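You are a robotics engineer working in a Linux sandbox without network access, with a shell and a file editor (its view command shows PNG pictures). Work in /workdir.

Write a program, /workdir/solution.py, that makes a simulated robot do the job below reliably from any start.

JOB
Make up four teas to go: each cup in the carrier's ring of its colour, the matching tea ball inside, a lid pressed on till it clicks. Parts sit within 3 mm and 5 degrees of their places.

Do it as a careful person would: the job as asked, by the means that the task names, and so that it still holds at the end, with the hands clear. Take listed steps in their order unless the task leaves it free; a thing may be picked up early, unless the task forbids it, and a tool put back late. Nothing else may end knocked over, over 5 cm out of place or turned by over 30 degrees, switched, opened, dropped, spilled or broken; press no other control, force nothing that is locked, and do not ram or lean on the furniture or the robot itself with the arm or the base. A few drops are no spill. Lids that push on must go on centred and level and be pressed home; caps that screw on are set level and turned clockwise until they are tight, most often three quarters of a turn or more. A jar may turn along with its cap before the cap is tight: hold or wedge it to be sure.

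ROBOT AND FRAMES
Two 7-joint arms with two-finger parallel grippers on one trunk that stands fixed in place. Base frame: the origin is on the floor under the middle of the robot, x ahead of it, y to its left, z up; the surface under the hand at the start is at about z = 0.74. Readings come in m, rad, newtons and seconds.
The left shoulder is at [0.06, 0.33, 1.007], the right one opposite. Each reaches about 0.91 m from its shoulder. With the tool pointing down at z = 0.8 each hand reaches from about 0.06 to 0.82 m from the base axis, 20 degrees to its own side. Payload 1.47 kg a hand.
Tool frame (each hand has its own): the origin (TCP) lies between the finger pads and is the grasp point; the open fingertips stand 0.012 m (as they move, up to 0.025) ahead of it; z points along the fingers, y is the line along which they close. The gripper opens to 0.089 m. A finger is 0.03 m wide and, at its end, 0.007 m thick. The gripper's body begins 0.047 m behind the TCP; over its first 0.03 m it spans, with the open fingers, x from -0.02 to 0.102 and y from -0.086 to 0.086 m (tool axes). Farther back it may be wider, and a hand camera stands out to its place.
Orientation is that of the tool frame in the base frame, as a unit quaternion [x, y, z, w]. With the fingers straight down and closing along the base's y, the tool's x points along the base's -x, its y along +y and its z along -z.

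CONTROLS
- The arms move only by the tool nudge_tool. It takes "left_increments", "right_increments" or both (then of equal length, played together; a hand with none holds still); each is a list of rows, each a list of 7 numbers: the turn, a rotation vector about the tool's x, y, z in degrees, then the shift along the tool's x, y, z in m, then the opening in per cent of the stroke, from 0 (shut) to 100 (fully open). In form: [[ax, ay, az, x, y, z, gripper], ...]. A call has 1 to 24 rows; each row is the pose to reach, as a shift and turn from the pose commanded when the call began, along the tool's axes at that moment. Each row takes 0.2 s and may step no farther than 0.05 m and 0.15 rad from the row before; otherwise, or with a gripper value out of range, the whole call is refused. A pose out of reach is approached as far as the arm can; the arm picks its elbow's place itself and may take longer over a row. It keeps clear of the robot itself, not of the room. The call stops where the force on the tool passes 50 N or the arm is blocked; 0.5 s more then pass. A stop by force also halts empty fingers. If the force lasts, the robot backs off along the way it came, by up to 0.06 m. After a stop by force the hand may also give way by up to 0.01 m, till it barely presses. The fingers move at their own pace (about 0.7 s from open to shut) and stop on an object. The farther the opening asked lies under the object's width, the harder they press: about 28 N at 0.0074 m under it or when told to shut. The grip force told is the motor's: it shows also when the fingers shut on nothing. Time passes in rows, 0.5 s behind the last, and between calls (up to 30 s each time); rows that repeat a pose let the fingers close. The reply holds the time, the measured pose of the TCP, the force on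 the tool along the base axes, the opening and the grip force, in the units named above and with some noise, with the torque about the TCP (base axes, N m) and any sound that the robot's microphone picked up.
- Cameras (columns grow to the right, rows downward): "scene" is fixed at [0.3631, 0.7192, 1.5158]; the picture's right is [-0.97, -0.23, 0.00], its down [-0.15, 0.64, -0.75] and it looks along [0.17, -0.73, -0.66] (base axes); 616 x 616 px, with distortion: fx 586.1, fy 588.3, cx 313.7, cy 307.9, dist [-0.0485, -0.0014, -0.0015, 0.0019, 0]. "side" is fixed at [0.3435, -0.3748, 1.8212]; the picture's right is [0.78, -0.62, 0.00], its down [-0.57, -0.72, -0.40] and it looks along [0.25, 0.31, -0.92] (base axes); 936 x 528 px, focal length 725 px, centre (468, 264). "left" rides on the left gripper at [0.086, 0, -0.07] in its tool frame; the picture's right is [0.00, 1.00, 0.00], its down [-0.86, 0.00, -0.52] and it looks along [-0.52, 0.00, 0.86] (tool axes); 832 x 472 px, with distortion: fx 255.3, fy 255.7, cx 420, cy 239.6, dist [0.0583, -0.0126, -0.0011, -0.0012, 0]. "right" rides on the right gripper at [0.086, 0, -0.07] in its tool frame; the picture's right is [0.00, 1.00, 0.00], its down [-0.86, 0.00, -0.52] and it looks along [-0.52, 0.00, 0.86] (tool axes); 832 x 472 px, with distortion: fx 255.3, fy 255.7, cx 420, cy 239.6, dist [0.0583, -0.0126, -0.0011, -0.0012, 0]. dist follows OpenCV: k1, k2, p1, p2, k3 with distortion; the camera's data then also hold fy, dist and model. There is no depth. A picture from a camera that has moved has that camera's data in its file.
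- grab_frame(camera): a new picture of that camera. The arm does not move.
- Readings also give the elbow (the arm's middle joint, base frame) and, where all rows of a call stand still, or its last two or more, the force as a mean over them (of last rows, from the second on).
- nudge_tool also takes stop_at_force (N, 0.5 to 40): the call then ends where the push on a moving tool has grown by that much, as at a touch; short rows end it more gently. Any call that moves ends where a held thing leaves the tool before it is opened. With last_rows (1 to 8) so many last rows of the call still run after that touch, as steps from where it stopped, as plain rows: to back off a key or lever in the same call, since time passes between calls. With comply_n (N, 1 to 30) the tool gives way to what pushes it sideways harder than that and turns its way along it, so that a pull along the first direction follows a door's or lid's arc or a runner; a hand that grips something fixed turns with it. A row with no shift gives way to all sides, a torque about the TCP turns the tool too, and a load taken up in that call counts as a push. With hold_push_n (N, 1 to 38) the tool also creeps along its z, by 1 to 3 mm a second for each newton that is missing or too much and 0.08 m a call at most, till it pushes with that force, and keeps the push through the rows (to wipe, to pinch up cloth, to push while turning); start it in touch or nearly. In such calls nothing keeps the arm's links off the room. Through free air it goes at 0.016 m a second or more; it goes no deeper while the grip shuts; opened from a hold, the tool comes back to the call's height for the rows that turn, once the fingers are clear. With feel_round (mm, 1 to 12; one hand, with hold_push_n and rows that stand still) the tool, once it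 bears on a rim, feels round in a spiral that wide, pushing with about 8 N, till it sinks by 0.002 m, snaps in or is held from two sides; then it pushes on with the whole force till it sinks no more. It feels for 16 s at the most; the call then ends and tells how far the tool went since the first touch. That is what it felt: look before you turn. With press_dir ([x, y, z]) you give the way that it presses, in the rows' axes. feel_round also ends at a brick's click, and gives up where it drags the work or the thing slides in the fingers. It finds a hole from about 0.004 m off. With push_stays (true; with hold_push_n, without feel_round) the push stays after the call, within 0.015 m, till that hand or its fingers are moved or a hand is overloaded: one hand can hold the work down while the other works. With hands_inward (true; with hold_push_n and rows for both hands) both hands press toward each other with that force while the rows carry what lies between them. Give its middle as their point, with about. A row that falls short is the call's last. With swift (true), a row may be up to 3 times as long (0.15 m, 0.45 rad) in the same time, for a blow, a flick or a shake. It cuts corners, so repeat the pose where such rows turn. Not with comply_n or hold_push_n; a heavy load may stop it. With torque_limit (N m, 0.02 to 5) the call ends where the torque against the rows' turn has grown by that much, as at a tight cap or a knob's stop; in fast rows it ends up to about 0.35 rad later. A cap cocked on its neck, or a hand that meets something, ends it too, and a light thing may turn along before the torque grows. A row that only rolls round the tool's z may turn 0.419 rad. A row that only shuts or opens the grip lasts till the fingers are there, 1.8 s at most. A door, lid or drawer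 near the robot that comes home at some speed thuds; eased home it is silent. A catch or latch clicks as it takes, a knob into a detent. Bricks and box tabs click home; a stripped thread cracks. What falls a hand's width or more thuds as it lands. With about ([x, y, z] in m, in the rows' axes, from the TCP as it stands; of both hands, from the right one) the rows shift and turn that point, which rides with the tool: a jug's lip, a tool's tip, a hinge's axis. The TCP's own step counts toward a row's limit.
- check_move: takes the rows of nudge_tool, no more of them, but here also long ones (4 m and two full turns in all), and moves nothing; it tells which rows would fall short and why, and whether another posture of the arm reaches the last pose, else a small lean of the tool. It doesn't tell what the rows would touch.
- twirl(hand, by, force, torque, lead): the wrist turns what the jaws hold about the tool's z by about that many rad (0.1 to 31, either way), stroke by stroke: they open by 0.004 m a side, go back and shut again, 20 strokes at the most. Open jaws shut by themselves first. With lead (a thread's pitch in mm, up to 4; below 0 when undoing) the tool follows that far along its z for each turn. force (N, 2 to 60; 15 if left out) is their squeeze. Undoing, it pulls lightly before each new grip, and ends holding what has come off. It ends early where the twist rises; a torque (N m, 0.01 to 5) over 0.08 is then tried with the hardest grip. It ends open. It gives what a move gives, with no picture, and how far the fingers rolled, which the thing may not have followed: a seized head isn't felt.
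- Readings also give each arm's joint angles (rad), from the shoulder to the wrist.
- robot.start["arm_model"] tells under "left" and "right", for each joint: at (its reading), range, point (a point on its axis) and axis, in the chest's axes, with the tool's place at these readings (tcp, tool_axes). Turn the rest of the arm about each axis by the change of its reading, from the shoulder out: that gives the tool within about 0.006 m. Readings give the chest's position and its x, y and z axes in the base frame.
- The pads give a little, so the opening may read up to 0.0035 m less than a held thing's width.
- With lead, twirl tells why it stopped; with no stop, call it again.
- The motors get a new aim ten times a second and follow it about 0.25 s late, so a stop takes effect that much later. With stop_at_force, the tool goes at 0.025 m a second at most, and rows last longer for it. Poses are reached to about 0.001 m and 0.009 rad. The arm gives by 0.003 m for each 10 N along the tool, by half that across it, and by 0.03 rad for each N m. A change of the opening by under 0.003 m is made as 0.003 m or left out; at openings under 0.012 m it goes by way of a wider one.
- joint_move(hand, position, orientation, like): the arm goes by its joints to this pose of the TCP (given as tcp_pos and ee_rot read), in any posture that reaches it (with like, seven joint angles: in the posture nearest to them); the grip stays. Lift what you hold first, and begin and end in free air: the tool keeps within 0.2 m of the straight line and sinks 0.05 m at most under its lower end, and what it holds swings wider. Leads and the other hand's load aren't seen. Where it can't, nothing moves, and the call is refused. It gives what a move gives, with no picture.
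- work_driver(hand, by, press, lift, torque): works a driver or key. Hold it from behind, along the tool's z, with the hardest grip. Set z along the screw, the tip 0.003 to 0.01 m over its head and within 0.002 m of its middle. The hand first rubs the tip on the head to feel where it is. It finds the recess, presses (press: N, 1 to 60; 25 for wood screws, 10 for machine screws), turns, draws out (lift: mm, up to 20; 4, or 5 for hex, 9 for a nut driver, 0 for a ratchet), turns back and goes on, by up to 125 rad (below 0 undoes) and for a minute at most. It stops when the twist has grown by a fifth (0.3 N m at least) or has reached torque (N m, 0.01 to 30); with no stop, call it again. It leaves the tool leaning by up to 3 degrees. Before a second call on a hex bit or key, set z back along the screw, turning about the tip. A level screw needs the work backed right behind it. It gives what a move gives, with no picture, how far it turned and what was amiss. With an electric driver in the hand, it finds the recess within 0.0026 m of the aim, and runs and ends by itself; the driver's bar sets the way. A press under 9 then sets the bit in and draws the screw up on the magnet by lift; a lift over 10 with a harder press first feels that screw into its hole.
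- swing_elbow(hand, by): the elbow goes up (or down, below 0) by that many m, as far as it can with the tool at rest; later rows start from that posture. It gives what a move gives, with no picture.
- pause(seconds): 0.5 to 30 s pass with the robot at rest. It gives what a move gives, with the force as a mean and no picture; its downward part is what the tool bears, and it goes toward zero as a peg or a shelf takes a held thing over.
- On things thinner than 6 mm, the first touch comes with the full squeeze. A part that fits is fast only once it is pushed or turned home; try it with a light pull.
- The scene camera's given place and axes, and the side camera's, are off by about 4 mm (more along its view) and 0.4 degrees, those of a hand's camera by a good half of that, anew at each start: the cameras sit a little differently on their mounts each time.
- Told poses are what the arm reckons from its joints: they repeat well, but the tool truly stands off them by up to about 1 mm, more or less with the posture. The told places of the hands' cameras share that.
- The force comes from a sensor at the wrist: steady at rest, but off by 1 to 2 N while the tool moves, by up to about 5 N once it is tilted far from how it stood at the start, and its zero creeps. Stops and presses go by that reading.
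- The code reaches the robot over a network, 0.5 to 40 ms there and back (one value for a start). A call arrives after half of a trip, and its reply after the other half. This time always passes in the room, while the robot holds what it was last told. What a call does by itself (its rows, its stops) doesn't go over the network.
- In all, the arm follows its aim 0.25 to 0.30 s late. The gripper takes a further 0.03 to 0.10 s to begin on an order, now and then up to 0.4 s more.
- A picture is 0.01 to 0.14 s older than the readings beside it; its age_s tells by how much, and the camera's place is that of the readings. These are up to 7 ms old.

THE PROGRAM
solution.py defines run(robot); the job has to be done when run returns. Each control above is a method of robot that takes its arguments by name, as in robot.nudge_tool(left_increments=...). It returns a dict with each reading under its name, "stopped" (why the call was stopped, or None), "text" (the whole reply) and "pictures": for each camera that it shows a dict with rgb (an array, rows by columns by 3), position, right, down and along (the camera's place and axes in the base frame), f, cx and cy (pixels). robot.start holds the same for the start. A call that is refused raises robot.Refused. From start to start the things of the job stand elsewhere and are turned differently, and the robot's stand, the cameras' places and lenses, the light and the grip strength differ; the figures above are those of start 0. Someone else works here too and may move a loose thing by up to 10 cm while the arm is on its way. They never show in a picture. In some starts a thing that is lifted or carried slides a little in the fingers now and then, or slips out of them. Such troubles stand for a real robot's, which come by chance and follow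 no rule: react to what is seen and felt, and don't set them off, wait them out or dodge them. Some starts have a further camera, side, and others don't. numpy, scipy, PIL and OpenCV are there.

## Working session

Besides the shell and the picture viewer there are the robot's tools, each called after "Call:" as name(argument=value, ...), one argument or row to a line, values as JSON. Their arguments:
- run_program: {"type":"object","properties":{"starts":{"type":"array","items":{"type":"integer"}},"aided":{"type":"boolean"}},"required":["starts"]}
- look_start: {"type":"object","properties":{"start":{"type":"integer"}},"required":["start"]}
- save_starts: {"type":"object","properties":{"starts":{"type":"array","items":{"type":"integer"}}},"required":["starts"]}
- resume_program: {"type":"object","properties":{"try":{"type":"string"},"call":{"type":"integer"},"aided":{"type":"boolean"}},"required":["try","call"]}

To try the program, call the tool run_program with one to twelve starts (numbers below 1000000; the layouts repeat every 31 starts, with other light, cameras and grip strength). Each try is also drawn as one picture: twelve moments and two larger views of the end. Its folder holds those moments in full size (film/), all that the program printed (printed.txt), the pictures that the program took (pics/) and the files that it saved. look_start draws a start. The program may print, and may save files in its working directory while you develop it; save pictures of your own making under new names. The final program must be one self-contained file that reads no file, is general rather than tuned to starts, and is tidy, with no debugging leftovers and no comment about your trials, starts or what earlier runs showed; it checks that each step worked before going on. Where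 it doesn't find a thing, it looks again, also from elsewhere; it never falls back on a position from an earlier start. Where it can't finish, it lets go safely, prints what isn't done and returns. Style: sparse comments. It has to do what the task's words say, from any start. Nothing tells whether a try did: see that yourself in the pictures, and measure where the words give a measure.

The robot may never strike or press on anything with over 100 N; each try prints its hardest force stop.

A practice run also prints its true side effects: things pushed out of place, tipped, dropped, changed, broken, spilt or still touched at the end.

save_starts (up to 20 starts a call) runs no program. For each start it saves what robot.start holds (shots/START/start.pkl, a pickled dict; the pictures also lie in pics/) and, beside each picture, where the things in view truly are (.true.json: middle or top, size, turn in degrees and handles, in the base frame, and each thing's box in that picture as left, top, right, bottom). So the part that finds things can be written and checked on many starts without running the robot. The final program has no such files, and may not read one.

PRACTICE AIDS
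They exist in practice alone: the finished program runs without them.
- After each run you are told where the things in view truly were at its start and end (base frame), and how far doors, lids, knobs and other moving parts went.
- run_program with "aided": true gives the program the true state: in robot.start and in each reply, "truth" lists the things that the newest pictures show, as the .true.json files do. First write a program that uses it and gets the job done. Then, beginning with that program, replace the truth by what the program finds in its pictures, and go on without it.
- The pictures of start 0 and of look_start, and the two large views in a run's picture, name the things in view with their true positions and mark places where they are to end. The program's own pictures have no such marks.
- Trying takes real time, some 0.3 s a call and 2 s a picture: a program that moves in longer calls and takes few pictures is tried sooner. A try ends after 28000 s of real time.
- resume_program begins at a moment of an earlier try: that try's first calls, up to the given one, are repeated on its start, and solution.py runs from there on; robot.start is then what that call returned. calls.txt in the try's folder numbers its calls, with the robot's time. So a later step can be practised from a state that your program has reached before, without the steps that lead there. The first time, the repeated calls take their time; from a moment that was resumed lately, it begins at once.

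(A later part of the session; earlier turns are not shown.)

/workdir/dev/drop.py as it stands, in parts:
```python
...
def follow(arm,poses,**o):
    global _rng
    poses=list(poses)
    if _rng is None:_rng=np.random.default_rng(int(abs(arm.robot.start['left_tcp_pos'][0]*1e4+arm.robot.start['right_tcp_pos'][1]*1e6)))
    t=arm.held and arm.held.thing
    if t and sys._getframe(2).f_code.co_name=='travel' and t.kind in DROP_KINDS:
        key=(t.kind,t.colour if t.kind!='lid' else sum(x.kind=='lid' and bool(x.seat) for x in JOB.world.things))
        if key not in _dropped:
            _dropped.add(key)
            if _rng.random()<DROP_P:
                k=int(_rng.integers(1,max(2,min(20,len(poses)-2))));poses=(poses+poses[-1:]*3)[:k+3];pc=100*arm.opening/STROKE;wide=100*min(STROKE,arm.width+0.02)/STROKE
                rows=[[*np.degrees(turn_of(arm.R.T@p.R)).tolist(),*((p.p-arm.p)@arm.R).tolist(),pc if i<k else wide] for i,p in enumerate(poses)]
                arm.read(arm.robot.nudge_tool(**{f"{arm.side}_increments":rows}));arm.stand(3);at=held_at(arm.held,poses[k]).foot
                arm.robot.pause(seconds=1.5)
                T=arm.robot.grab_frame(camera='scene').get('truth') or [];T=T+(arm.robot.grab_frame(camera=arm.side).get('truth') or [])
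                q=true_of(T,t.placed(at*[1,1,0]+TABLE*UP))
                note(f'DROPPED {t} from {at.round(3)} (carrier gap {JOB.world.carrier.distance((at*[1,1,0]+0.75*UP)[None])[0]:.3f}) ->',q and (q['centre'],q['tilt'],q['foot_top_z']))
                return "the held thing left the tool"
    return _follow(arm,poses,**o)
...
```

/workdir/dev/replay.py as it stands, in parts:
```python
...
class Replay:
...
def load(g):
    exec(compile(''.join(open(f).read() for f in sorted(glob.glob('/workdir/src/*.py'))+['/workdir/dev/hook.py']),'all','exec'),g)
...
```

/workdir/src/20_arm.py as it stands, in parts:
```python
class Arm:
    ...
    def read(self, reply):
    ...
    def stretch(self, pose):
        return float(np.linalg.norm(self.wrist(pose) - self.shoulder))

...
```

Call:
run_program(
  starts=[93,94,96,99,100,101],
  aided=true,
)

```text
start 93: the program ran to its end; ended at 1026 s after 676 calls; force stops 0; side effects: none; picture: runs/021_start93/film.png
truly, at the start (base frame, m): red cup middle [0.669, -0.268, 0.776], turned -21.0 degrees; red tea ball middle [0.44, 0.237, 0.754], turned -98.0 degrees; yellow cup middle [0.478, -0.023, 0.776], turned -119.0 degrees; yellow tea ball middle [0.81, -0.438, 0.754], turned 157.0 degrees; green cup middle [0.833, -0.097, 0.776], turned -167.0 degrees; green tea ball middle [0.355, 0.208, 0.754], turned 143.0 degrees; blue cup middle [0.449, 0.141, 0.776], turned -112.0 degrees; blue tea ball middle [0.415, -0.172, 0.754], turned -81.0 degrees; cup lid middle [0.754, 0.339, 0.751], turned 12.0 degrees; cup lid middle [0.54, -0.338, 0.751], turned -71.0 degrees; cup lid middle [0.562, 0.111, 0.751], turned -91.0 degrees; cup lid middle [0.663, -0.392, 0.751], turned -99.0 degrees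; cup carrier middle [0.655, -0.05, 0.758], turned -90.0 degrees
truly, at the end (base frame, m): red cup middle [0.701, 0.017, 0.78], turned -18.0 degrees; red tea ball middle [0.705, 0.021, 0.761], turned -128.0 degrees; yellow cup middle [0.707, -0.079, 0.78], turned -163.0 degrees; yellow tea ball middle [0.706, -0.079, 0.763], turned 167.0 degrees; green cup middle [0.607, 0.011, 0.78], turned 162.0 degrees; green tea ball middle [0.607, 0.012, 0.763], turned 24.0 degrees; blue cup middle [0.611, -0.083, 0.78], turned -122.0 degrees; blue tea ball middle [0.612, -0.083, 0.763], turned -81.0 degrees; cup lid middle [0.607, 0.011, 0.821], turned 5.0 degrees; cup lid middle [0.707, -0.079, 0.821], turned -58.0 degrees; cup lid middle [0.701, 0.017, 0.821], turned -80.0 degrees; cup lid middle [0.611, -0.083, 0.821], turned -156.0 degrees
red cup: the red cup slipped out
yellow cup: the yellow cup slipped out
green cup: the green cup slipped out
red ball: the red ball slipped out
red ball: the fingers met something on their way to the red ball
red ball: the fingers met something on their way to the red ball
red ball: the fingers met something on their way to the red ball
green ball: the green ball slipped out
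red ball: the fingers shut beside the red ball
red ball: the fingers met something on their way to the red ball
red ball: the fingers shut beside the red ball
red ball: the fingers met something on their way to the red ball
yellow lid: the lid slipped out
green lid: the lid slipped out
blue lid: the lid slipped out
not done: the ball of the red tea

start 94: the program ran to its end; ended at 924 s after 627 calls; force stops 0; side effects: none; picture: runs/021_start94/film.png
truly, at the start (base frame, m): red cup middle [0.406, -0.098, 0.776], turned 79.0 degrees; red tea ball middle [0.644, 0.164, 0.754], turned -23.0 degrees; yellow cup middle [0.741, 0.271, 0.776], turned 56.0 degrees; yellow tea ball middle [0.772, -0.244, 0.754], turned 59.0 degrees; green cup middle [0.512, -0.282, 0.776], turned -4.0 degrees; green tea ball middle [0.802, 0.045, 0.754], turned -40.0 degrees; blue cup middle [0.446, 0.023, 0.776], turned 164.0 degrees; blue tea ball middle [0.7, -0.341, 0.754], turned 75.0 degrees; cup lid middle [0.757, 0.172, 0.751], turned -96.0 degrees; cup lid middle [0.623, -0.431, 0.751], turned -119.0 degrees; cup lid middle [0.485, 0.198, 0.751], turned 56.0 degrees; cup lid middle [0.822, -0.092, 0.751], turned -76.0 degrees; cup carrier middle [0.655, 0.0, 0.758], turned -90.0 degrees
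truly, at the end (base frame, m): red cup middle [0.723, 0.023, 0.78], turned 84.0 degrees; red tea ball middle [0.718, 0.021, 0.761], turned 37.0 degrees; yellow cup middle [0.712, -0.071, 0.78], turned 1.0 degrees; yellow tea ball middle [0.708, -0.067, 0.761], turned -24.0 degrees; green cup middle [0.626, 0.034, 0.78], turned 4.0 degrees; green tea ball middle [0.625, 0.033, 0.763], turned -41.0 degrees; blue cup middle [0.617, -0.061, 0.78], turned 163.0 degrees; blue tea ball middle [0.617, -0.061, 0.763], turned 71.0 degrees; cup lid middle [0.723, 0.023, 0.821], turned -93.0 degrees; cup lid middle [0.617, -0.061, 0.821], turned -113.0 degrees; cup lid middle [0.626, 0.034, 0.821], turned 60.0 degrees; cup lid middle [0.712, -0.071, 0.821], turned -77.0 degrees
red cup: the red cup slipped out
yellow cup: the yellow cup slipped out
blue cup: the blue cup slipped out
red ball: the red ball slipped out
red ball: the fingers shut beside the red ball
red ball: the fingers shut beside the red ball
red ball: the fingers shut beside the red ball
yellow ball: the yellow ball slipped out
yellow ball: the fingers shut beside the yellow ball
yellow ball: the fingers shut beside the yellow ball
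yellow ball: the fingers shut beside the yellow ball
blue ball: the blue ball slipped out
red ball: the fingers met something on their way to the red ball
red ball: the fingers shut beside the red ball
red ball: the fingers shut beside the red ball
yellow ball: the fingers shut beside the yellow ball
yellow ball: the fingers shut beside the yellow ball
yellow ball: the fingers shut beside the yellow ball
yellow ball: the fingers shut beside the yellow ball
red lid: the lid slipped out
green lid: the lid slipped out
not done: the ball of the red tea
not done: the ball of the yellow tea

start 96: the program ran to its end; ended at 701 s after 468 calls; force stops 0; side effects: none; picture: runs/021_start96/film.png
truly, at the start (base frame, m): red cup middle [0.408, -0.272, 0.776], turned 82.0 degrees; red tea ball middle [0.569, 0.375, 0.754], turned 90.0 degrees; yellow cup middle [0.359, 0.027, 0.776], turned 131.0 degrees; yellow tea ball middle [0.903, -0.182, 0.754], turned 47.0 degrees; green cup middle [0.556, -0.235, 0.776], turned -102.0 degrees; green tea ball middle [0.631, 0.383, 0.754], turned 118.0 degrees; blue cup middle [0.45, 0.393, 0.776], turned 22.0 degrees; blue tea ball middle [0.551, -0.39, 0.754], turned 38.0 degrees; cup lid middle [0.444, 0.129, 0.751], turned 106.0 degrees; cup lid middle [0.777, -0.386, 0.751], turned -11.0 degrees; cup lid middle [0.593, 0.244, 0.751], turned 97.0 degrees; cup lid middle [0.677, -0.244, 0.751], turned 130.0 degrees; cup carrier middle [0.605, 0.0, 0.758], turned -90.0 degrees; leaflet middle [0.849, 0.075, 0.873], turned -86.0 degrees
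truly, at the end (base frame, m): red cup middle [0.652, 0.047, 0.78], turned 98.0 degrees; red tea ball middle [0.653, 0.047, 0.763], turned 89.0 degrees; yellow cup middle [0.653, -0.048, 0.78], turned 130.0 degrees; yellow tea ball middle [0.655, -0.048, 0.763], turned 24.0 degrees; green cup middle [0.557, 0.048, 0.78], turned -94.0 degrees; green tea ball middle [0.559, 0.048, 0.763], turned 113.0 degrees; blue cup middle [0.558, -0.049, 0.78], turned 151.0 degrees; blue tea ball middle [0.559, -0.049, 0.763], turned 21.0 degrees; cup lid middle [0.557, 0.048, 0.821], turned 104.0 degrees; cup lid middle [0.558, -0.049, 0.821], turned -8.0 degrees; cup lid middle [0.652, 0.047, 0.821], turned 99.0 degrees; cup lid middle [0.653, -0.048, 0.821], turned 132.0 degrees
red cup: the red cup slipped out
yellow cup: the yellow cup slipped out
green cup: the green cup slipped out
blue cup: the blue cup slipped out
red lid: the lid slipped out

start 99: the program ran to its end; ended at 1063 s after 689 calls; force stops 0; side effects: none; picture: runs/021_start99/film.png
truly, at the start (base frame, m): red cup middle [0.609, -0.176, 0.776], turned 59.0 degrees; red tea ball middle [0.529, 0.076, 0.754], turned 90.0 degrees; yellow cup middle [0.741, 0.385, 0.776], turned -124.0 degrees; yellow tea ball middle [0.568, 0.023, 0.754], turned -125.0 degrees; green cup middle [0.733, -0.142, 0.776], turned -160.0 degrees; green tea ball middle [0.542, 0.121, 0.754], turned 91.0 degrees; blue cup middle [0.75, 0.508, 0.776], turned -66.0 degrees; blue tea ball middle [0.81, -0.356, 0.754], turned 11.0 degrees; cup lid middle [0.627, 0.271, 0.751], turned -16.0 degrees; cup lid middle [0.661, -0.292, 0.751], turned 9.0 degrees; cup lid middle [0.822, 0.27, 0.751],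 turned -52.0 degrees; cup lid middle [0.884, -0.261, 0.751], turned 101.0 degrees
truly, at the end (base frame, m): red cup middle [0.753, 0.1, 0.78], turned 76.0 degrees; red tea ball middle [0.752, 0.1, 0.763], turned 163.0 degrees; yellow cup middle [0.753, 0.002, 0.78], turned -133.0 degrees; yellow tea ball middle [0.752, 0.002, 0.763], turned -160.0 degrees; green cup middle [0.657, 0.099, 0.78], turned -158.0 degrees; green tea ball middle [0.658, 0.098, 0.763], turned 88.0 degrees; blue cup middle [0.657, 0.003, 0.78], turned -80.0 degrees; blue tea ball middle [0.659, 0.003, 0.763], turned 73.0 degrees; cup lid middle [0.658, 0.254, 0.751], turned 27.0 degrees; cup lid middle [0.661, -0.292, 0.751], turned 9.0 degrees; cup lid middle [0.753, 0.1, 0.821], turned -54.0 degrees; cup lid middle [0.753, 0.002, 0.821], turned 110.0 degrees
red cup: the red cup slipped out
yellow cup: the yellow cup slipped out
yellow cup: the yellow cup slipped out
yellow ball: the left arm does not get to its pose
yellow ball: the left arm does not get to its pose
green ball: the green ball slipped out
blue ball: the blue ball slipped out
green lid: the lid slipped out
green lid: the fingers shut beside the lid
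green lid: the fingers shut beside the lid
green lid: the fingers shut beside the lid
blue lid: the fingers shut beside the lid
blue lid: the fingers shut beside the lid
blue lid: the fingers shut beside the lid
blue lid: the fingers shut beside the lid
green lid: the fingers shut beside the lid
green lid: the fingers shut beside the lid
green lid: the fingers shut beside the lid
green lid: the fingers shut beside the lid
blue lid: the fingers shut beside the lid
blue lid: the fingers shut beside the lid
blue lid: the fingers shut beside the lid
blue lid: the fingers shut beside the lid
not done: the lid of the green tea
not done: the lid of the blue tea

start 100: the program ran to its end; ended at 635 s after 421 calls; force stops 0; side effects: none; picture: runs/021_start100/film.png
truly, at the start (base frame, m): red cup middle [0.395, -0.216, 0.776], turned 169.0 degrees; red tea ball middle [0.535, 0.292, 0.754], turned 92.0 degrees; yellow cup middle [0.618, 0.447, 0.776], turned -131.0 degrees; yellow tea ball middle [0.46, -0.342, 0.754], turned 54.0 degrees; green cup middle [0.623, -0.079, 0.776], turned 18.0 degrees; green tea ball middle [0.757, 0.312, 0.754], turned -11.0 degrees; blue cup middle [0.44, 0.118, 0.776], turned 140.0 degrees; blue tea ball middle [0.649, -0.163, 0.754], turned -141.0 degrees; cup lid middle [0.45, 0.265, 0.751], turned -135.0 degrees; cup lid middle [0.556, -0.21, 0.751], turned 106.0 degrees; cup lid middle [0.654, 0.283, 0.751], turned -17.0 degrees; cup lid middle [0.452, -0.126, 0.751], turned 180.0 degrees; cup carrier middle [0.605, 0.1, 0.758], turned -90.0 degrees
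truly, at the end (base frame, m): red cup middle [0.656, 0.145, 0.78], turned -177.0 degrees; red tea ball middle [0.657, 0.145, 0.763], turned 95.0 degrees; yellow cup middle [0.656, 0.048, 0.78], turned -138.0 degrees; yellow tea ball middle [0.657, 0.049, 0.763], turned 74.0 degrees; green cup middle [0.56, 0.143, 0.78], turned 62.0 degrees; green tea ball middle [0.633, 0.201, 0.754], turned -12.0 degrees; blue cup middle [0.562, 0.048, 0.78], turned 132.0 degrees; blue tea ball middle [0.562, 0.047, 0.763], turned -117.0 degrees; cup lid middle [0.562, 0.048, 0.821], turned -141.0 degrees; cup lid middle [0.556, -0.21, 0.751], turned 106.0 degrees; cup lid middle [0.656, 0.145, 0.821], turned -9.0 degrees; cup lid middle [0.656, 0.048, 0.821], turned -172.0 degrees
red cup: the red cup slipped out
green cup: the green cup slipped out
blue cup: the blue cup slipped out
green ball: the green ball slipped out
green ball: there is no way to take it
green ball: there is no way to take it
green ball: there is no way to take it
blue ball: the blue ball slipped out
green ball: there is no way to take it
green ball: there is no way to take it
green ball: there is no way to take it
green ball: there is no way to take it
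red lid: the lid slipped out
not done: the ball of the green tea
not done: the lid of the green tea

start 101: the program ran to its end; ended at 673 s after 451 calls; force stops 0; side effects: none; picture: runs/021_start101/film.png
truly, at the start (base frame, m): red cup middle [0.435, 0.054, 0.776], turned 114.0 degrees; red tea ball middle [0.448, 0.448, 0.754], turned 73.0 degrees; yellow cup middle [0.553, 0.203, 0.776], turned 22.0 degrees; yellow tea ball middle [0.425, -0.025, 0.754], turned 94.0 degrees; green cup middle [0.658, -0.191, 0.776], turned 94.0 degrees; green tea ball middle [0.789, 0.299, 0.754], turned 109.0 degrees; blue cup middle [0.402, 0.181, 0.776], turned -62.0 degrees; blue tea ball middle [0.632, -0.376, 0.754], turned -17.0 degrees; cup lid middle [0.636, 0.352, 0.751], turned 118.0 degrees; cup lid middle [0.461, -0.154, 0.751], turned 96.0 degrees; cup lid middle [0.677, 0.182, 0.751], turned 22.0 degrees; cup lid middle [0.423, -0.368, 0.751], turned -24.0 degrees; cup carrier middle [0.605, 0.0, 0.758], turned -90.0 degrees
truly, at the end (base frame, m): red cup middle [0.653, 0.048, 0.78], turned 110.0 degrees; yellow cup middle [0.652, -0.048, 0.78], turned -10.0 degrees; yellow tea ball middle [0.652, -0.048, 0.763], turned 109.0 degrees; green cup middle [0.558, 0.048, 0.78], turned 104.0 degrees; green tea ball middle [0.558, 0.048, 0.763], turned 94.0 degrees; blue cup middle [0.558, -0.047, 0.78], turned -16.0 degrees; blue tea ball middle [0.559, -0.047, 0.763], turned -15.0 degrees; cup lid middle [0.558, 0.048, 0.821], turned 117.0 degrees; cup lid middle [0.652, -0.048, 0.821], turned 96.0 degrees; cup lid middle [0.653, 0.048, 0.821], turned 24.0 degrees; cup lid middle [0.558, -0.047, 0.821], turned -19.0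 degrees
blue cup: the blue cup slipped out
red ball: the red ball slipped out
yellow ball: the yellow ball slipped out
green ball: the green ball slipped out
```

```bash
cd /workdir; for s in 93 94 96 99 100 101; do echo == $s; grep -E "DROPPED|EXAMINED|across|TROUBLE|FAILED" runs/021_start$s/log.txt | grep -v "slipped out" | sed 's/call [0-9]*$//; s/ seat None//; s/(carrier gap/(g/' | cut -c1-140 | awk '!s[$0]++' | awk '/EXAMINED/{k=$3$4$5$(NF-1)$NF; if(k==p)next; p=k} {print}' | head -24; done
```

```text
== 93
DROPPED red cup from [ 0.688 -0.12   0.788] (g -0.024) -> ([0.678, -0.095, 0.802], 83, [0.757, 0.847])
  EXAMINED #79 True red cup mid [ 0.678 -0.096  0.802] lean 81 az 96 true ([0.678, -0.095, 0.802], 83)
  plan red cup [ 0.682 -0.131] right across tilt -22>58 cost 2.23 spot [ 0.41       -0.32        0.73733268]
  EXAMINED #98 True red cup mid [ 0.417 -0.32   0.776] lean 0 az 0 true ([0.417, -0.32, 0.776], 0)
DROPPED yellow cup from [ 0.673 -0.088  0.788] (g -0.027) -> ([0.685, -0.119, 0.802], 83, [0.763, 0.841])
  EXAMINED #141 True yellow cup mid [ 0.684 -0.119  0.801] lean 80 az -49 true ([0.685, -0.119, 0.802], 83)
  plan yellow cup [ 0.661 -0.092] right across tilt -14>58 cost 2.80 spot [ 0.41       -0.32        0.74031762]
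  EXAMINED #159 True yellow cup mid [ 0.41  -0.318  0.776] lean 0 az 0 true ([0.41, -0.318, 0.776], 0)
DROPPED green cup from [ 0.657 -0.023  0.828] (g -0.027) -> ([0.626, -0.055, 0.802], 83, [0.755, 0.85])
  EXAMINED #202 True green cup mid [ 0.628 -0.055  0.799] lean 80 az -165 true ([0.626, -0.055, 0.802], 83)
  plan green cup [ 0.662 -0.046] right across tilt 42>-30 cost 2.58 spot [0.44       0.01       0.74006844]
  EXAMINED #221 True green cup mid [0.444 0.012 0.776] lean 0 az 0 true ([0.442, 0.011, 0.776], 0)
DROPPED red ball from [ 0.702 -0.001  0.828] (g -0.027) -> ([0.698, 0.002, 0.761], 103, [0.74, 0.782])
  EXAMINED #285 True red ball mid [0.697 0.005 0.764] lean 0 az 0 seat 2 true ([0.698, 0.002, 0.761], 103)
TROUBLE the fingers met something on their way to the red ball 
DROPPED green ball from [0.446 0.134 0.828] (g 0.140) -> ([0.453, 0.126, 0.752], 102, [0.733, 0.77])
  EXAMINED #357 True green ball mid [0.455 0.127 0.752] lean 103 az -42 true ([0.453, 0.126, 0.752], 102)
  plan green ball [0.445 0.137] left across tilt -14>46 cost 4.16 spot [0.59      0.28      0.7462353]
  EXAMINED #377 True green ball mid [0.59  0.295 0.756] lean 43 az 72 true ([0.589, 0.293, 0.755], 43)
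  plan green ball [0.587 0.286] left across tilt -30>13 cost 0.69 spot [0.56 0.31 0.74]
  EXAMINED #395 True green ball mid [0.56  0.309 0.754] lean 0 az 0 true ([0.559, 0.309, 0.754], 0)
TROUBLE the fingers shut beside the red ball 
DROPPED lid from [ 0.632 -0.197  0.832] (g 0.068) -> ([0.629, -0.2, 0.751], 0, [0.74, 0.762])
  EXAMINED #522 True lid mid [ 0.629 -0.2    0.751] lean 0 az 0 true ([0.629, -0.2, 0.751], 0)
== 94
DROPPED red cup from [ 0.479 -0.06   0.788] (g 0.083) -> ([0.466, -0.068, 0.776], 0, [0.74, 0.812])
  EXAMINED #49 True red cup mid [ 0.467 -0.067  0.776] lean 0 az 0 true ([0.466, -0.068, 0.776], 0)
DROPPED yellow cup from [0.734 0.211 0.828] (g 0.119) -> ([0.735, 0.222, 0.776], 0, [0.74, 0.812])
  EXAMINED #93 True yellow cup mid [0.735 0.221 0.776] lean 0 az 0 true ([0.735, 0.222, 0.776], 0)
DROPPED blue cup from [ 0.499 -0.001  0.788] (g 0.062) -> ([0.48, 0.007, 0.776], 0, [0.74, 0.812])
  EXAMINED #163 True blue cup mid [0.481 0.008 0.776] lean 0 az 0 true ([0.48, 0.007, 0.776], 0)
DROPPED red ball from [0.703 0.047 0.828] (g -0.027) -> ([0.707, 0.045, 0.761], 102, [0.74, 0.782])
  EXAMINED #215 True red ball mid [0.709 0.042 0.764] lean 0 az 0 seat 2 true ([0.707, 0.045, 0.761], 102)
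TROUBLE the fingers shut beside the red ball 
DROPPED yellow ball from [ 0.706 -0.056  0.828] (g -0.027) -> ([0.711, -0.063, 0.761], 102, [0.74, 0.782])
  EXAMINED #270 True yellow ball mid [ 0.711 -0.065  0.764] lean 0 az 0 seat 5 true ([0.711, -0.063, 0.761], 102)
TROUBLE the fingers shut beside the yellow ball 
DROPPED blue ball from [ 0.683 -0.284  0.828] (g 0.176) -> ([0.689, -0.269, 0.752], 102, [0.733, 0.77])
  EXAMINED #347 True blue ball mid [ 0.69  -0.268  0.752] lean 103 az 107 true ([0.689, -0.269, 0.752], 102)
  plan blue ball [ 0.694 -0.281] right across tilt -30>58 cost 3.20 spot [ 0.44       -0.29        0.74511862]
  EXAMINED #365 True blue ball mid [ 0.442 -0.291  0.754] lean 0 az 0 true ([0.442, -0.291, 0.754], 0)
TROUBLE the fingers met something on their way to the red ball 
DROPPED lid from [0.757 0.165 0.808] (g 0.099) -> ([0.777, 0.165, 0.751], 0, [0.74, 0.762])
  EXAMINED #489 True lid mid [0.778 0.164 0.751] lean 0 az 0 true ([0.777, 0.165, 0.751], 0)
DROPPED lid from [0.538 0.136 0.832] (g 0.072) -> ([0.532, 0.132, 0.751], 0, [0.74, 0.762])
== 96
DROPPED red cup from [ 0.425 -0.249  0.788] (g 0.180) -> ([0.411, -0.264, 0.776], 0, [0.74, 0.812])
  EXAMINED #46 True red cup mid [ 0.411 -0.263  0.776] lean 0 az 0 true ([0.411, -0.264, 0.776], 0)
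DROPPED yellow cup from [0.386 0.02  0.788] (g 0.125) -> ([0.362, 0.03, 0.776], 0, [0.74, 0.812])
  EXAMINED #106 True yellow cup mid [0.363 0.029 0.776] lean 0 az 0 true ([0.362, 0.03, 0.776], 0)
DROPPED green cup from [ 0.557 -0.15   0.788] (g 0.056) -> ([0.556, -0.165, 0.776], 0, [0.74, 0.812])
  EXAMINED #148 True green cup mid [ 0.556 -0.165  0.776] lean 0 az 0 true ([0.556, -0.165, 0.776], 0)
DROPPED blue cup from [0.496 0.2   0.828] (g 0.107) -> ([0.567, 0.186, 0.766], 83, [0.726, 0.806])
  EXAMINED #189 True blue cup mid [0.568 0.186 0.765] lean 80 az -62 true ([0.567, 0.186, 0.766], 83)
  plan blue cup [0.551 0.218] left across tilt 2>2 cost 14.70 spot [ 0.41      -0.02       0.7617665]
  plan blue cup [ 0.409 -0.018] left across tilt -30>51 cost 0.91 spot [ 0.41  -0.02   0.737]
  EXAMINED #231 True blue cup mid [ 0.408 -0.017  0.776] lean 0 az 0 true ([0.409, -0.018, 0.776], 0)
DROPPED lid from [0.618 0.16  0.832] (g 0.066) -> ([0.614, 0.184, 0.751], 0, [0.74, 0.762])
  EXAMINED #358 True lid mid [0.616 0.183 0.751] lean 0 az 0 true ([0.614, 0.184, 0.751], 0)
== 99
DROPPED red cup from [0.715 0.024 0.788] (g -0.027) -> ([0.743, 0.048, 0.802], 83, [0.763, 0.841])
  EXAMINED #46 True red cup mid [0.743 0.048 0.802] lean 81 az 49 true ([0.743, 0.048, 0.802], 83)
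  plan red cup [0.72  0.021] right across tilt 26>26 cost 15.48 spot [ 0.5        -0.08        0.76180998]
  EXAMINED #67 True red cup mid [ 0.526 -0.055  0.766] lean 83 az 42 true ([0.526, -0.055, 0.766], 83)
  plan red cup [ 0.499 -0.079] left across tilt -22>58 cost 2.36 spot [0.41       0.16       0.73832925]
  EXAMINED #87 True red cup mid [0.409 0.16  0.776] lean 0 az 0 true ([0.409, 0.161, 0.776], 0)
DROPPED yellow cup from [0.753 0.002 0.808] (g -0.027) -> ([0.758, 0.013, 0.796], 42, [0.74, 0.852])
  EXAMINED #126 True yellow cup mid [0.758 0.012 0.795] lean 40 az 67 true ([0.758, 0.013, 0.796], 42)
  plan yellow cup [ 0.749 -0.009] right across tilt 26>58 cost 5.03 spot [ 0.74       -0.44        0.74008352]
  EXAMINED #144 True yellow cup mid [ 0.746 -0.436  0.776] lean 0 az 0 true ([0.747, -0.437, 0.776], 0)
TROUBLE the left arm does not get to its pose 
DROPPED green ball from [0.542 0.121 0.805] (g 0.068) -> ([0.543, 0.118, 0.754], 0, [0.74, 0.769])
  EXAMINED #297 True green ball mid [0.544 0.117 0.754] lean 0 az 0 true ([0.543, 0.118, 0.754], 0)
DROPPED blue ball from [ 0.749 -0.218  0.828] (g 0.174) -> ([0.752, -0.223, 0.755], 43, [0.734, 0.777])
  EXAMINED #337 True blue ball mid [ 0.751 -0.222  0.755] lean 42 az 114 true ([0.752, -0.223, 0.755], 43)
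  plan blue ball [ 0.755 -0.231] right across tilt 26>-16 cost 1.00 spot [ 0.56 -0.41  0.74]
  EXAMINED #355 True blue ball mid [ 0.559 -0.411  0.754] lean 0 az 0 true ([0.56, -0.412, 0.754], 0)
DROPPED lid from [0.652 0.127 0.832] (g -0.018) -> ([0.753, 0.1, 0.821], 0, [0.81, 0.832])
  EXAMINED #455 True lid mid [0.659 0.254 0.77 ] lean 0 az 0 true ([0.658, 0.254, 0.751], 180)
TROUBLE the fingers shut beside the lid 
== 100
DROPPED red cup from [ 0.414 -0.192  0.788] (g 0.221) -> ([0.402, -0.212, 0.776], 0, [0.74, 0.812])
  EXAMINED #63 True red cup mid [ 0.401 -0.212  0.776] lean 0 az 0 true ([0.402, -0.212, 0.776], 0)
DROPPED green cup from [0.557 0.148 0.788] (g -0.027) -> ([0.555, 0.153, 0.797], 65, [0.75, 0.845])
  EXAMINED #121 True green cup mid [0.557 0.154 0.794] lean 63 az 121 true ([0.555, 0.153, 0.797], 65)
  plan green cup [0.574 0.126] left across tilt 26>-30 cost 1.48 spot [0.56      0.4       0.7396914]
  EXAMINED #139 True green cup mid [0.561 0.395 0.776] lean 0 az 0 true ([0.561, 0.394, 0.776], 0)
DROPPED blue cup from [0.44  0.15  0.788] (g 0.075) -> ([0.42, 0.167, 0.776], 0, [0.74, 0.812])
  EXAMINED #182 True blue cup mid [0.421 0.167 0.776] lean 0 az 0 true ([0.42, 0.167, 0.776], 0)
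DROPPED green ball from [0.604 0.181 0.828] (g -0.008) -> ([0.633, 0.201, 0.755], 0, [0.74, 0.769])
  EXAMINED #261 True green ball mid [0.633 0.199 0.754] lean 43 az -111 true ([0.633, 0.201, 0.755], 0)
TROUBLE there is no way to take it 
DROPPED blue ball from [ 0.593 -0.032  0.828] (g 0.033) -> ([0.595, -0.033, 0.755], 43, [0.734, 0.777])
  EXAMINED #287 True blue ball mid [ 0.596 -0.033  0.756] lean 42 az 117 true ([0.595, -0.033, 0.755], 43)
  plan blue ball [ 0.6   -0.042] right across tilt 2>44 cost 2.40 spot [0.41       0.01       0.74319849]
  EXAMINED #310 True blue ball mid [0.412 0.011 0.754] lean 0 az 0 true ([0.411, 0.011, 0.754], 0)
DROPPED lid from [0.655 0.255 0.832] (g 0.065) -> ([0.655, 0.282, 0.751], 0, [0.74, 0.762])
  EXAMINED #349 True lid mid [0.656 0.282 0.751] lean 0 az 0 true ([0.655, 0.282, 0.751], 0)
== 101
DROPPED blue cup from [0.432 0.137 0.828] (g 0.090) -> ([0.447, 0.206, 0.766], 83, [0.719, 0.814])
  EXAMINED #103 True blue cup mid [0.448 0.207 0.765] lean 81 az 64 true ([0.447, 0.206, 0.766], 83)
  plan blue cup [0.432 0.175] left across tilt 58>-23 cost 1.07 spot [0.53  0.25  0.737]
  EXAMINED #123 True blue cup mid [0.531 0.249 0.776] lean 0 az 0 true ([0.531, 0.248, 0.776], 0)
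DROPPED red ball from [0.512 0.324 0.828] (g 0.228) -> ([0.496, 0.331, 0.755], 43, [0.732, 0.778])
  EXAMINED #162 True red ball mid [0.496 0.331 0.756] lean 43 az -116 true ([0.496, 0.331, 0.755], 43)
  plan red ball [0.5  0.34] left across tilt 18>-25 cost 0.72 spot [0.53 0.49 0.74]
  EXAMINED #180 True red ball mid [0.53  0.492 0.754] lean 0 az 0 true ([0.529, 0.491, 0.754], 0)
DROPPED yellow ball from [ 0.454 -0.028  0.828] (g 0.057) -> ([0.434, -0.024, 0.754], 0, [0.74, 0.769])
  EXAMINED #232 True yellow ball mid [ 0.434 -0.024  0.754] lean 0 az 0 true ([0.434, -0.024, 0.754], 0)
DROPPED green ball from [0.747 0.259 0.828] (g 0.171) -> ([0.735, 0.252, 0.752], 102, [0.733, 0.77])
  EXAMINED #274 True green ball mid [0.736 0.253 0.751] lean 103 az -137 true ([0.735, 0.252, 0.752], 102)
  plan green ball [0.746 0.263] left across tilt 26>-30 cost 4.21 spot [0.56       0.25       0.74597939]
  plan green ball [0.552 0.247] left across tilt 18>-30 cost 4.56 spot [0.56       0.25       0.74730458]
  EXAMINED #310 True green ball mid [0.563 0.251 0.754] lean 0 az 0 true ([0.563, 0.251, 0.754], 0)
```

```bash
cd /workdir && awk '/FETCH cup yellow/{p=1} /FETCH ball green/{p=0} p' runs/021_start99/log.txt | grep -v postures | cut -c1-210
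```

```text
FETCH cup yellow call 104 t=190
  plan yellow cup [0.742 0.387] left rim tilt 22>22 cost 0.92 spot None
    #106 approach l n=444
    #108 approach l n=444
DROPPED yellow cup from [0.753 0.002 0.808] (carrier gap -0.027) -> ([0.758, 0.013, 0.796], 42, [0.74, 0.852])
TROUBLE the yellow cup slipped out call 115
  EXAMINED #126 True yellow cup mid [0.758 0.012 0.795] lean 40 az 67 seat None true ([0.758, 0.013, 0.796], 42)
FETCH cup yellow call 126 t=222
  plan yellow cup [ 0.749 -0.009] right across tilt 26>58 cost 5.03 spot [ 0.74       -0.44        0.74008352]
TROUBLE the yellow cup slipped out call 132
  EXAMINED #144 True yellow cup mid [ 0.746 -0.436  0.776] lean 0 az 0 seat None true ([0.747, -0.437, 0.776], 0)
FETCH cup yellow call 144 t=265
  plan yellow cup [ 0.746 -0.436] right rim tilt 22>22 cost 0.93 spot None
    #146 approach r n=444
    #148 approach r n=444
    #152 bring_over r n=444 car(-0.5 -0.2) held foot[-26.2 -0.0 67.9] lev[22.1  0.2] err[0.3 0.6 -0.5] tilt 0.3/1
    #161 inspect r n=444 car(-0.6 -0.1) cup off[0.6 -0.4] err[-0.3 0.7]
FETCH cup green call 161 t=289
  plan green cup [ 0.732 -0.141] right rim tilt 15>15 cost 0.67 spot None
    #163 approach r n=444 car(-0.8 -0.1)
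    #165 approach r n=444
    #169 bring_over r n=444 car(0.1 -0.2) held foot[-18.0 -0.9 70.4] lev[15.1 -0.3] err[-0.2 0.5 0.2] tilt 0.4/0
    #178 inspect r n=444 car(-0.3 -0.2) cup off[-0.0 0.9] err[-0.2 0.7]
FETCH cup blue call 178 t=310
  plan blue cup [0.752 0.508] left rim tilt 8>8 cost 0.55 spot None
    #181 approach l n=444
    #183 approach l n=444
    #187 bring_over l n=444 car(0.7 -0.7) held foot[-10.6 -2.9 73.5] lev[ 9.1 -2.6] err[-1.1 0.4 -1.0] tilt 3.0/3 cup off[0.6 -0.3] err[-0.5 0.6]
    #197 inspect l n=444 car(0.1 -0.7) cup off[0.6 -0.2] err[-0.6 1.0]
FETCH ball red call 197 t=339
  plan red ball [0.53  0.075] left knob tilt 8>8 cost 1.35 spot None
    #201 approach l n=444 car(-1.0 -1.9)
    #203 approach l n=444
    #207 bring_over l n=444 car(0.4 -0.3) held foot[-5.4 0.7 48.5] lev[8. 0.] err[-0.3 0.4 -1.1] tilt 1.2/2
    #216 inspect l n=444 car(0.1 -0.4) ball off[-0.8 1.1] err[0.2 0.1] cup off[-0.3 0.3] err[-0.2 0.3]
FETCH ball yellow call 216 t=369
  plan yellow ball [0.568 0.023] left knob tilt 14>14 cost 4.82 spot None
    #219 approach l n=444 car(0.5 -1.0) cup off[0.5 -0.1] err[-0.5 0.9]
    #222 approach l n=444 car(-0.1 -1.8) cup off[1.0 0.2] err[-0.0 1.2]
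TROUBLE the left arm does not get to its pose call 227
    #230 bring_over l n=444 held(NOT GAUGED) foot[-9.0 0.0 47.8] lev[14.  0.] err[0.7 -0.3 -0.1] tilt 0.6/1
FETCH ball yellow call 235 t=402
  plan yellow ball [0.47 0.13] left knob tilt 16>16 cost 4.84 spot None
    #238 approach l n=444
    #240 approach l n=444
TROUBLE the left arm does not get to its pose call 245
    #248 bring_over l n=444 held(NOT GAUGED) foot[-12.5 -0.0 47.4] lev[16.  0.] err[-0.4 -0.3 0.0] tilt 0.6/1
FETCH ball yellow call 253 t=433
  plan yellow ball [0.41 0.16] right knob tilt 14>14 cost 4.87 spot None
    #256 approach r n=444
    #258 approach r n=444
    #262 bring_over r n=444 car(-0.3 -0.1) held(NOT GAUGED) foot[-11.1 -0.0 48.6] lev[14.  0.] err[1.5 -0.4 0.1] tilt 0.6/1
    #271 inspect r n=444 car(-0.4 0.0) ball off[-0.9 -0.1] err[0.3 0.0] cup off[0.7 0.0] err[-0.2 0.1]
```

```bash
cd /workdir && cat > dev/calls.py <<'E'
"""python dev/calls.py run from to : readings of recorded calls"""
import sys;sys.path.insert(0,'/workdir/dev')
from replay import *
from scipy.spatial.transform import Rotation
g={'__name__':'x'};load(g);R=Replay(sys.argv[1]);A={s:g['Arm'](R,s) for s in('left','right')}
np.set_printoptions(precision=3,suppress=True,linewidth=200)
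for n,(name,kw,r) in enumerate(R.calls[:int(sys.argv[3])+1]):
    if isinstance(r,str): print(n,name,r);continue
    if 'left_tcp_pos' not in r: continue
    side=kw.get('hand') or ('left' if 'left_increments' in kw else 'right');a=A[side];p0,R0=a.p,a.R
    for b in A.values(): b.read(r)
    if n>=int(sys.argv[2]):
        rows=kw.get(side+'_increments');s=''
        if rows: s=f'rows {len(rows)} g{rows[-1][6]:.0f} miss {1000*(a.p-p0-R0@rows[-1][3:6])}'
        print(n,name[:5],side[0],s,'p',a.p,np.degrees(a.pose.angles).round(),'w %.4f %.0fN'%(a.width,a.squeeze),'str %.3f'%a.stretch(a.pose),'q',a.joints.round(2),a.stopped,{k:v for k,v in kw.items() if 'incr' not in k and k!='press_dir'} or '')
E
python dev/calls.py runs/021_start99 127 133; python dev/calls.py runs/021_start99 223 228;python dev/calls.py runs/021_start99 241 246; python dev/calls.py runs/021_start99 259 264
```

```text
127 nudge l rows 14 g100 miss [-2.4 -1.2 -0.2] p [0.438 0.459 0.99 ] [199.  -0.  -0.] w 0.0888 0N str 0.398 q [ 0.83 -0.5  -1.    2.21 -0.44  1.26  0.38] None 
128 nudge r rows 16 g90 miss [ 1.3   -1.118 -0.217] p [0.765 0.028 0.867] [247.  26.  -0.] w 0.0800 0N str 0.641 q [ 0.12  1.26  0.84  0.69 -0.54  1.03 -0.65] None 
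129 nudge r rows 4 g90 miss [-0.665  0.425 -0.517] p [0.764 0.029 0.827] [247.  26.  -0.] w 0.0800 0N str 0.639 q [ 0.1   1.3   0.83  0.73 -0.54  0.95 -0.65] None {'stop_at_force': 4}
130 nudge r rows 3 g57 miss [ 0.3 -0.1  0.7] p [0.764 0.029 0.828] [247.  26.   0.] w 0.0548 9N str 0.639 q [ 0.11  1.3   0.83  0.72 -0.54  0.96 -0.65] None 
131 nudge r rows 3 g57 miss [ 0.5 -0.5  0.6] p [0.765 0.029 0.848] [247.  26.   0.] w 0.0548 8N str 0.640 q [ 0.12  1.28  0.83  0.7  -0.53  1.   -0.65] None 
132 nudge r rows 23 g57 miss [ 0.219  0.321 -0.685] p [ 0.741 -0.437  0.843] [255.  58.   0.] w 0.0508 0N str 0.625 q [-0.93  1.48  1.28  0.94 -0.29  1.28 -1.6 ] stopped in row 23 (right hand): the held thing left the tool; the commanded pose is now the measured one 
133 nudge r rows 3 g86 miss [0.  0.1 0. ] p [ 0.741 -0.437  0.843] [255.  58.   0.] w 0.0768 0N str 0.625 q [-0.93  1.48  1.28  0.94 -0.29  1.28 -1.6 ] None 
223 nudge l rows 3 g0 miss [-0.2 -0.5  0.1] p [0.566 0.024 0.789] [161.  14.  -0.] w 0.0076 28N str 0.461 q [ 2.84 -0.83 -2.16  1.88 -1.11  0.77  0.93] None 
224 nudge l rows 3 g0 miss [0.6 0.4 0.1] p [0.566 0.024 0.809] [161.  14.  -0.] w 0.0076 28N str 0.462 q [ 2.82 -0.79 -2.14  1.88 -1.05  0.79  0.89] None 
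225 nudge l rows 12 g0 miss [-25.352   1.508   1.017] p [0.726 0.003 0.878] [160.  14.   0.] w 0.0076 27N str 0.614 q [ 3.06 -1.4  -1.57  0.97 -1.56  1.46  0.56] None 
226 nudge l rows 3 g0 miss [-24.852   2.208   1.017] p [0.726 0.004 0.878] [160.  14.   0.] w 0.0076 28N str 0.614 q [ 3.06 -1.4  -1.57  0.98 -1.56  1.46  0.56] None 
227 nudge l rows 3 g0 miss [-23.652   2.908   0.017] p [0.727 0.005 0.877] [160.  14.   0.] w 0.0076 28N str 0.615 q [ 3.06 -1.4  -1.58  0.97 -1.56  1.45  0.55] None 
228 nudge l rows 1 g0 miss [-0.1  0.5 -3.8] p [0.727 0.005 0.886] [160.  14.   0.] w 0.0076 27N str 0.616 q [ 3.07 -1.39 -1.57  0.96 -1.55  1.47  0.55] None 
241 nudge l rows 3 g0 miss [ 0.5 -0.1  1.1] p [0.469 0.131 0.789] [154.  16.  -0.] w 0.0076 27N str 0.315 q [ 2.45 -0.4  -2.11  2.46 -1.01  0.34  0.74] None 
242 nudge l rows 3 g0 miss [-0.9  1.  -1.2] p [0.468 0.132 0.808] [154.  16.  -0.] w 0.0076 28N str 0.315 q [ 2.33 -0.36 -1.97  2.47 -0.9   0.37  0.66] None 
243 nudge l rows 16 g0 miss [-13.18    7.28    1.103] p [0.739 0.009 0.878] [161.  16.  -0.] w 0.0076 27N str 0.616 q [ 3.06 -1.34 -1.7   0.96 -1.44  1.35  0.54] None 
244 nudge l rows 2 g0 miss [-11.78    7.58    1.303] p [0.741 0.009 0.878] [160.  16.  -0.] w 0.0076 28N str 0.617 q [ 3.06 -1.42 -1.54  0.95 -1.61  1.44  0.53] None 
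245 nudge l rows 2 g0 miss [-11.68    7.88    1.203] p [0.741 0.009 0.878] [160.  16.  -0.] w 0.0076 28N str 0.617 q [ 3.06 -1.42 -1.54  0.95 -1.61  1.44  0.53] None 
246 nudge l rows 1 g0 miss [-0.3  0.2 -4.1] p [0.741 0.009 0.886] [160.  16.  -0.] w 0.0076 28N str 0.618 q [ 3.06 -1.39 -1.58  0.94 -1.56  1.42  0.53] None 
259 nudge r rows 3 g0 miss [ 0.  -0.1  0.8] p [0.411 0.159 0.79 ] [235.  14.  -0.] w 0.0080 28N str 0.468 q [ 0.98  0.54 -0.03  1.94  0.02  0.42 -0.02] None 
260 nudge r rows 3 g0 miss [-0.4  0.5 -0.9] p [0.411 0.159 0.809] [235.  14.  -0.] w 0.0080 28N str 0.469 q [ 0.98  0.5  -0.03  1.93  0.02  0.47 -0.01] None 
261 nudge r rows 18 g0 miss [-0.345 -1.554 -0.393] p [ 0.752 -0.001  0.877] [211.  14.   0.] w 0.0080 29N str 0.639 q [ 0.49  1.07 -0.13  0.74  0.17  1.1  -0.17] None 
263 nudge r rows 2 g0 miss [0.034 0.695 0.007] p [0.752 0.003 0.873] [211.  14.   0.] w 0.0080 28N str 0.641 q [ 0.49  1.09 -0.13  0.72  0.16  1.1  -0.16] None 
264 nudge r rows 8 g0 miss [-0.466 -0.605  0.446] p [0.752 0.002 0.812] [211.  14.  -0.] w 0.0080 28N str 0.634 q [ 0.5   1.13 -0.13  0.82  0.16  0.96 -0.17] None {'stop_at_force': 2.5}
```

```bash
cd /workdir && python dev/calls.py runs/021_start99 197 222 | sed 's/miss \[[^]]*\]//' | cut -c1-150; python dev/calls.py runs/021_start99 229 240 | sed 's/miss \[[^]]*\]//' | cut -c1-150
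```

```text
198 nudge l rows 13 g100  p [0.443 0.46  0.992] [198.   0.  -0.] w 0.0888 0N str 0.401 q [ 1.11 -0.76 -1.13  2.17 -0.68  1.41  0.57] None 
199 nudge l rows 2 g100  p [0.44  0.461 0.99 ] [199.  -0.   0.] w 0.0888 0N str 0.399 q [ 1.1  -0.76 -1.12  2.18 -0.68  1.41  0.58] None 
200 nudge l rows 19 g27  p [0.529 0.076 0.828] [92.  8. -0.] w 0.0236 0N str 0.446 q [ 2.47 -1.   -1.79  1.96 -1.02  1.06 -0.44] None 
202 nudge l rows 4 g27  p [0.529 0.076 0.788] [91.  8. -0.] w 0.0236 0N str 0.442 q [ 2.51 -1.04 -1.87  1.96 -1.09  1.   -0.43] None {'stop_at_force':
204 nudge l rows 3 g0  p [0.529 0.076 0.788] [91.  8. -0.] w 0.0080 28N str 0.443 q [ 2.51 -1.04 -1.87  1.96 -1.09  1.   -0.43] None 
205 nudge l rows 3 g0  p [0.529 0.076 0.809] [91.  8. -0.] w 0.0080 28N str 0.444 q [ 2.49 -1.02 -1.83  1.96 -1.05  1.03 -0.44] None 
206 nudge l rows 15 g0  p [0.751 0.097 0.876] [161.   8.  -0.] w 0.0080 28N str 0.628 q [ 3.07 -1.15 -2.15  0.86 -0.92  1.32  0.3 ] None 
208 nudge l rows 2 g0  p [0.752 0.099 0.872] [161.   8.  -0.] w 0.0080 28N str 0.628 q [ 3.07 -1.16 -2.15  0.86 -0.92  1.32  0.3 ] None 
209 nudge l rows 8 g0  p [0.751 0.1   0.809] [161.   8.  -0.] w 0.0080 28N str 0.620 q [ 3.02 -1.25 -2.12  0.95 -1.02  1.22  0.35] None {'stop_at_forc
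210 nudge l rows 2 g0  p [0.752 0.099 0.807] [161.   8.  -0.] w 0.0080 28N str 0.621 q [ 3.02 -1.25 -2.12  0.94 -1.02  1.22  0.35] None 
211 nudge l rows 3 g0  p [0.751 0.099 0.797] [161.   8.  -0.] w 0.0080 28N str 0.620 q [ 3.02 -1.26 -2.13  0.95 -1.03  1.2   0.36] stopped in row 3 (l
212 nudge l rows 3 g15  p [0.751 0.099 0.797] [161.   8.  -0.] w 0.0124 0N str 0.620 q [ 3.02 -1.26 -2.13  0.95 -1.03  1.2   0.36] None 
213 nudge l rows 5 g15  p [0.751 0.1   0.87 ] [161.   8.  -0.] w 0.0124 0N str 0.626 q [ 3.04 -1.18 -2.08  0.87 -0.99  1.34  0.32] None 
214 swing l  p [0.751 0.1   0.87 ] [161.   8.  -0.] w 0.0124 0N str 0.626 q [ 3.04 -1.18 -2.08  0.87 -0.99  1.33  0.32] None {'hand': 'left', 'by': 0.
215 nudge l rows 5 g100  p [0.697 0.118 0.897] [162.  18.   0.] w 0.0888 0N str 0.532 q [ 2.64 -0.93 -1.96  1.55 -1.06  1.    0.56] None 
217 nudge l rows 12 g100  p [0.441 0.461 0.99 ] [199.  -0.  -0.] w 0.0888 0N str 0.399 q [ 1.11 -0.78 -1.13  2.17 -0.7   1.42  0.59] None 
218 nudge l rows 14 g27  p [0.567 0.024 0.826] [161.  14.  -0.] w 0.0236 0N str 0.463 q [ 2.79 -0.77 -2.09  1.88 -1.03  0.82  0.87] None 
220 nudge l rows 2 g27  p [0.567 0.024 0.829] [161.  14.   0.] w 0.0236 0N str 0.461 q [ 2.79 -0.76 -2.09  1.89 -1.03  0.81  0.88] None 
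221 nudge l rows 5 g27  p [0.566 0.024 0.788] [161.  14.  -0.] w 0.0236 0N str 0.460 q [ 2.84 -0.83 -2.16  1.88 -1.11  0.77  0.93] None {'stop_at_forc
229 nudge l rows 14 g0  p [0.467 0.131 0.817] [160.  14.  -0.] w 0.0076 28N str 0.321 q [ 2.13 -1.37 -1.51  2.39 -1.6   1.34  1.06] None 
231 nudge l rows 2 g0  p [0.467 0.131 0.815] [160.  14.  -0.] w 0.0076 27N str 0.321 q [ 2.13 -1.37 -1.52  2.39 -1.61  1.34  1.06] None 
232 nudge l rows 4 g0  p [0.468 0.131 0.789] [160.  14.  -0.] w 0.0076 28N str 0.322 q [ 2.14 -1.38 -1.59  2.38 -1.66  1.3   1.06] stopped in row 4 (l
233 nudge l rows 3 g15  p [0.468 0.131 0.789] [160.  14.  -0.] w 0.0136 0N str 0.322 q [ 2.14 -1.38 -1.59  2.38 -1.66  1.3   1.06] None 
234 nudge l rows 6 g15  p [0.468 0.131 0.87 ] [160.  14.  -0.] w 0.0136 0N str 0.333 q [ 2.12 -1.31 -1.38  2.35 -1.45  1.4   1.02] None 
235 swing l  p [0.468 0.131 0.87 ] [160.  14.  -0.] w 0.0136 0N str 0.334 q [ 1.93 -0.35 -1.48  2.44 -0.68  0.6   0.61] None {'hand': 'left', 'by': 0.
236 nudge l rows 11 g15  p [0.44  0.46  0.991] [199.   0.  -0.] w 0.0136 0N str 0.399 q [ 1.06 -0.72 -1.11  2.18 -0.65  1.38  0.55] None 
237 nudge l rows 11 g27  p [0.468 0.131 0.827] [154.  16.   0.] w 0.0244 0N str 0.315 q [ 2.2  -0.33 -1.81  2.48 -0.8   0.41  0.59] None 
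239 nudge l rows 4 g27  p [0.469 0.131 0.788] [154.  16.  -0.] w 0.0244 0N str 0.315 q [ 2.46 -0.4  -2.12  2.46 -1.02  0.34  0.75] None {'stop_at_forc
```

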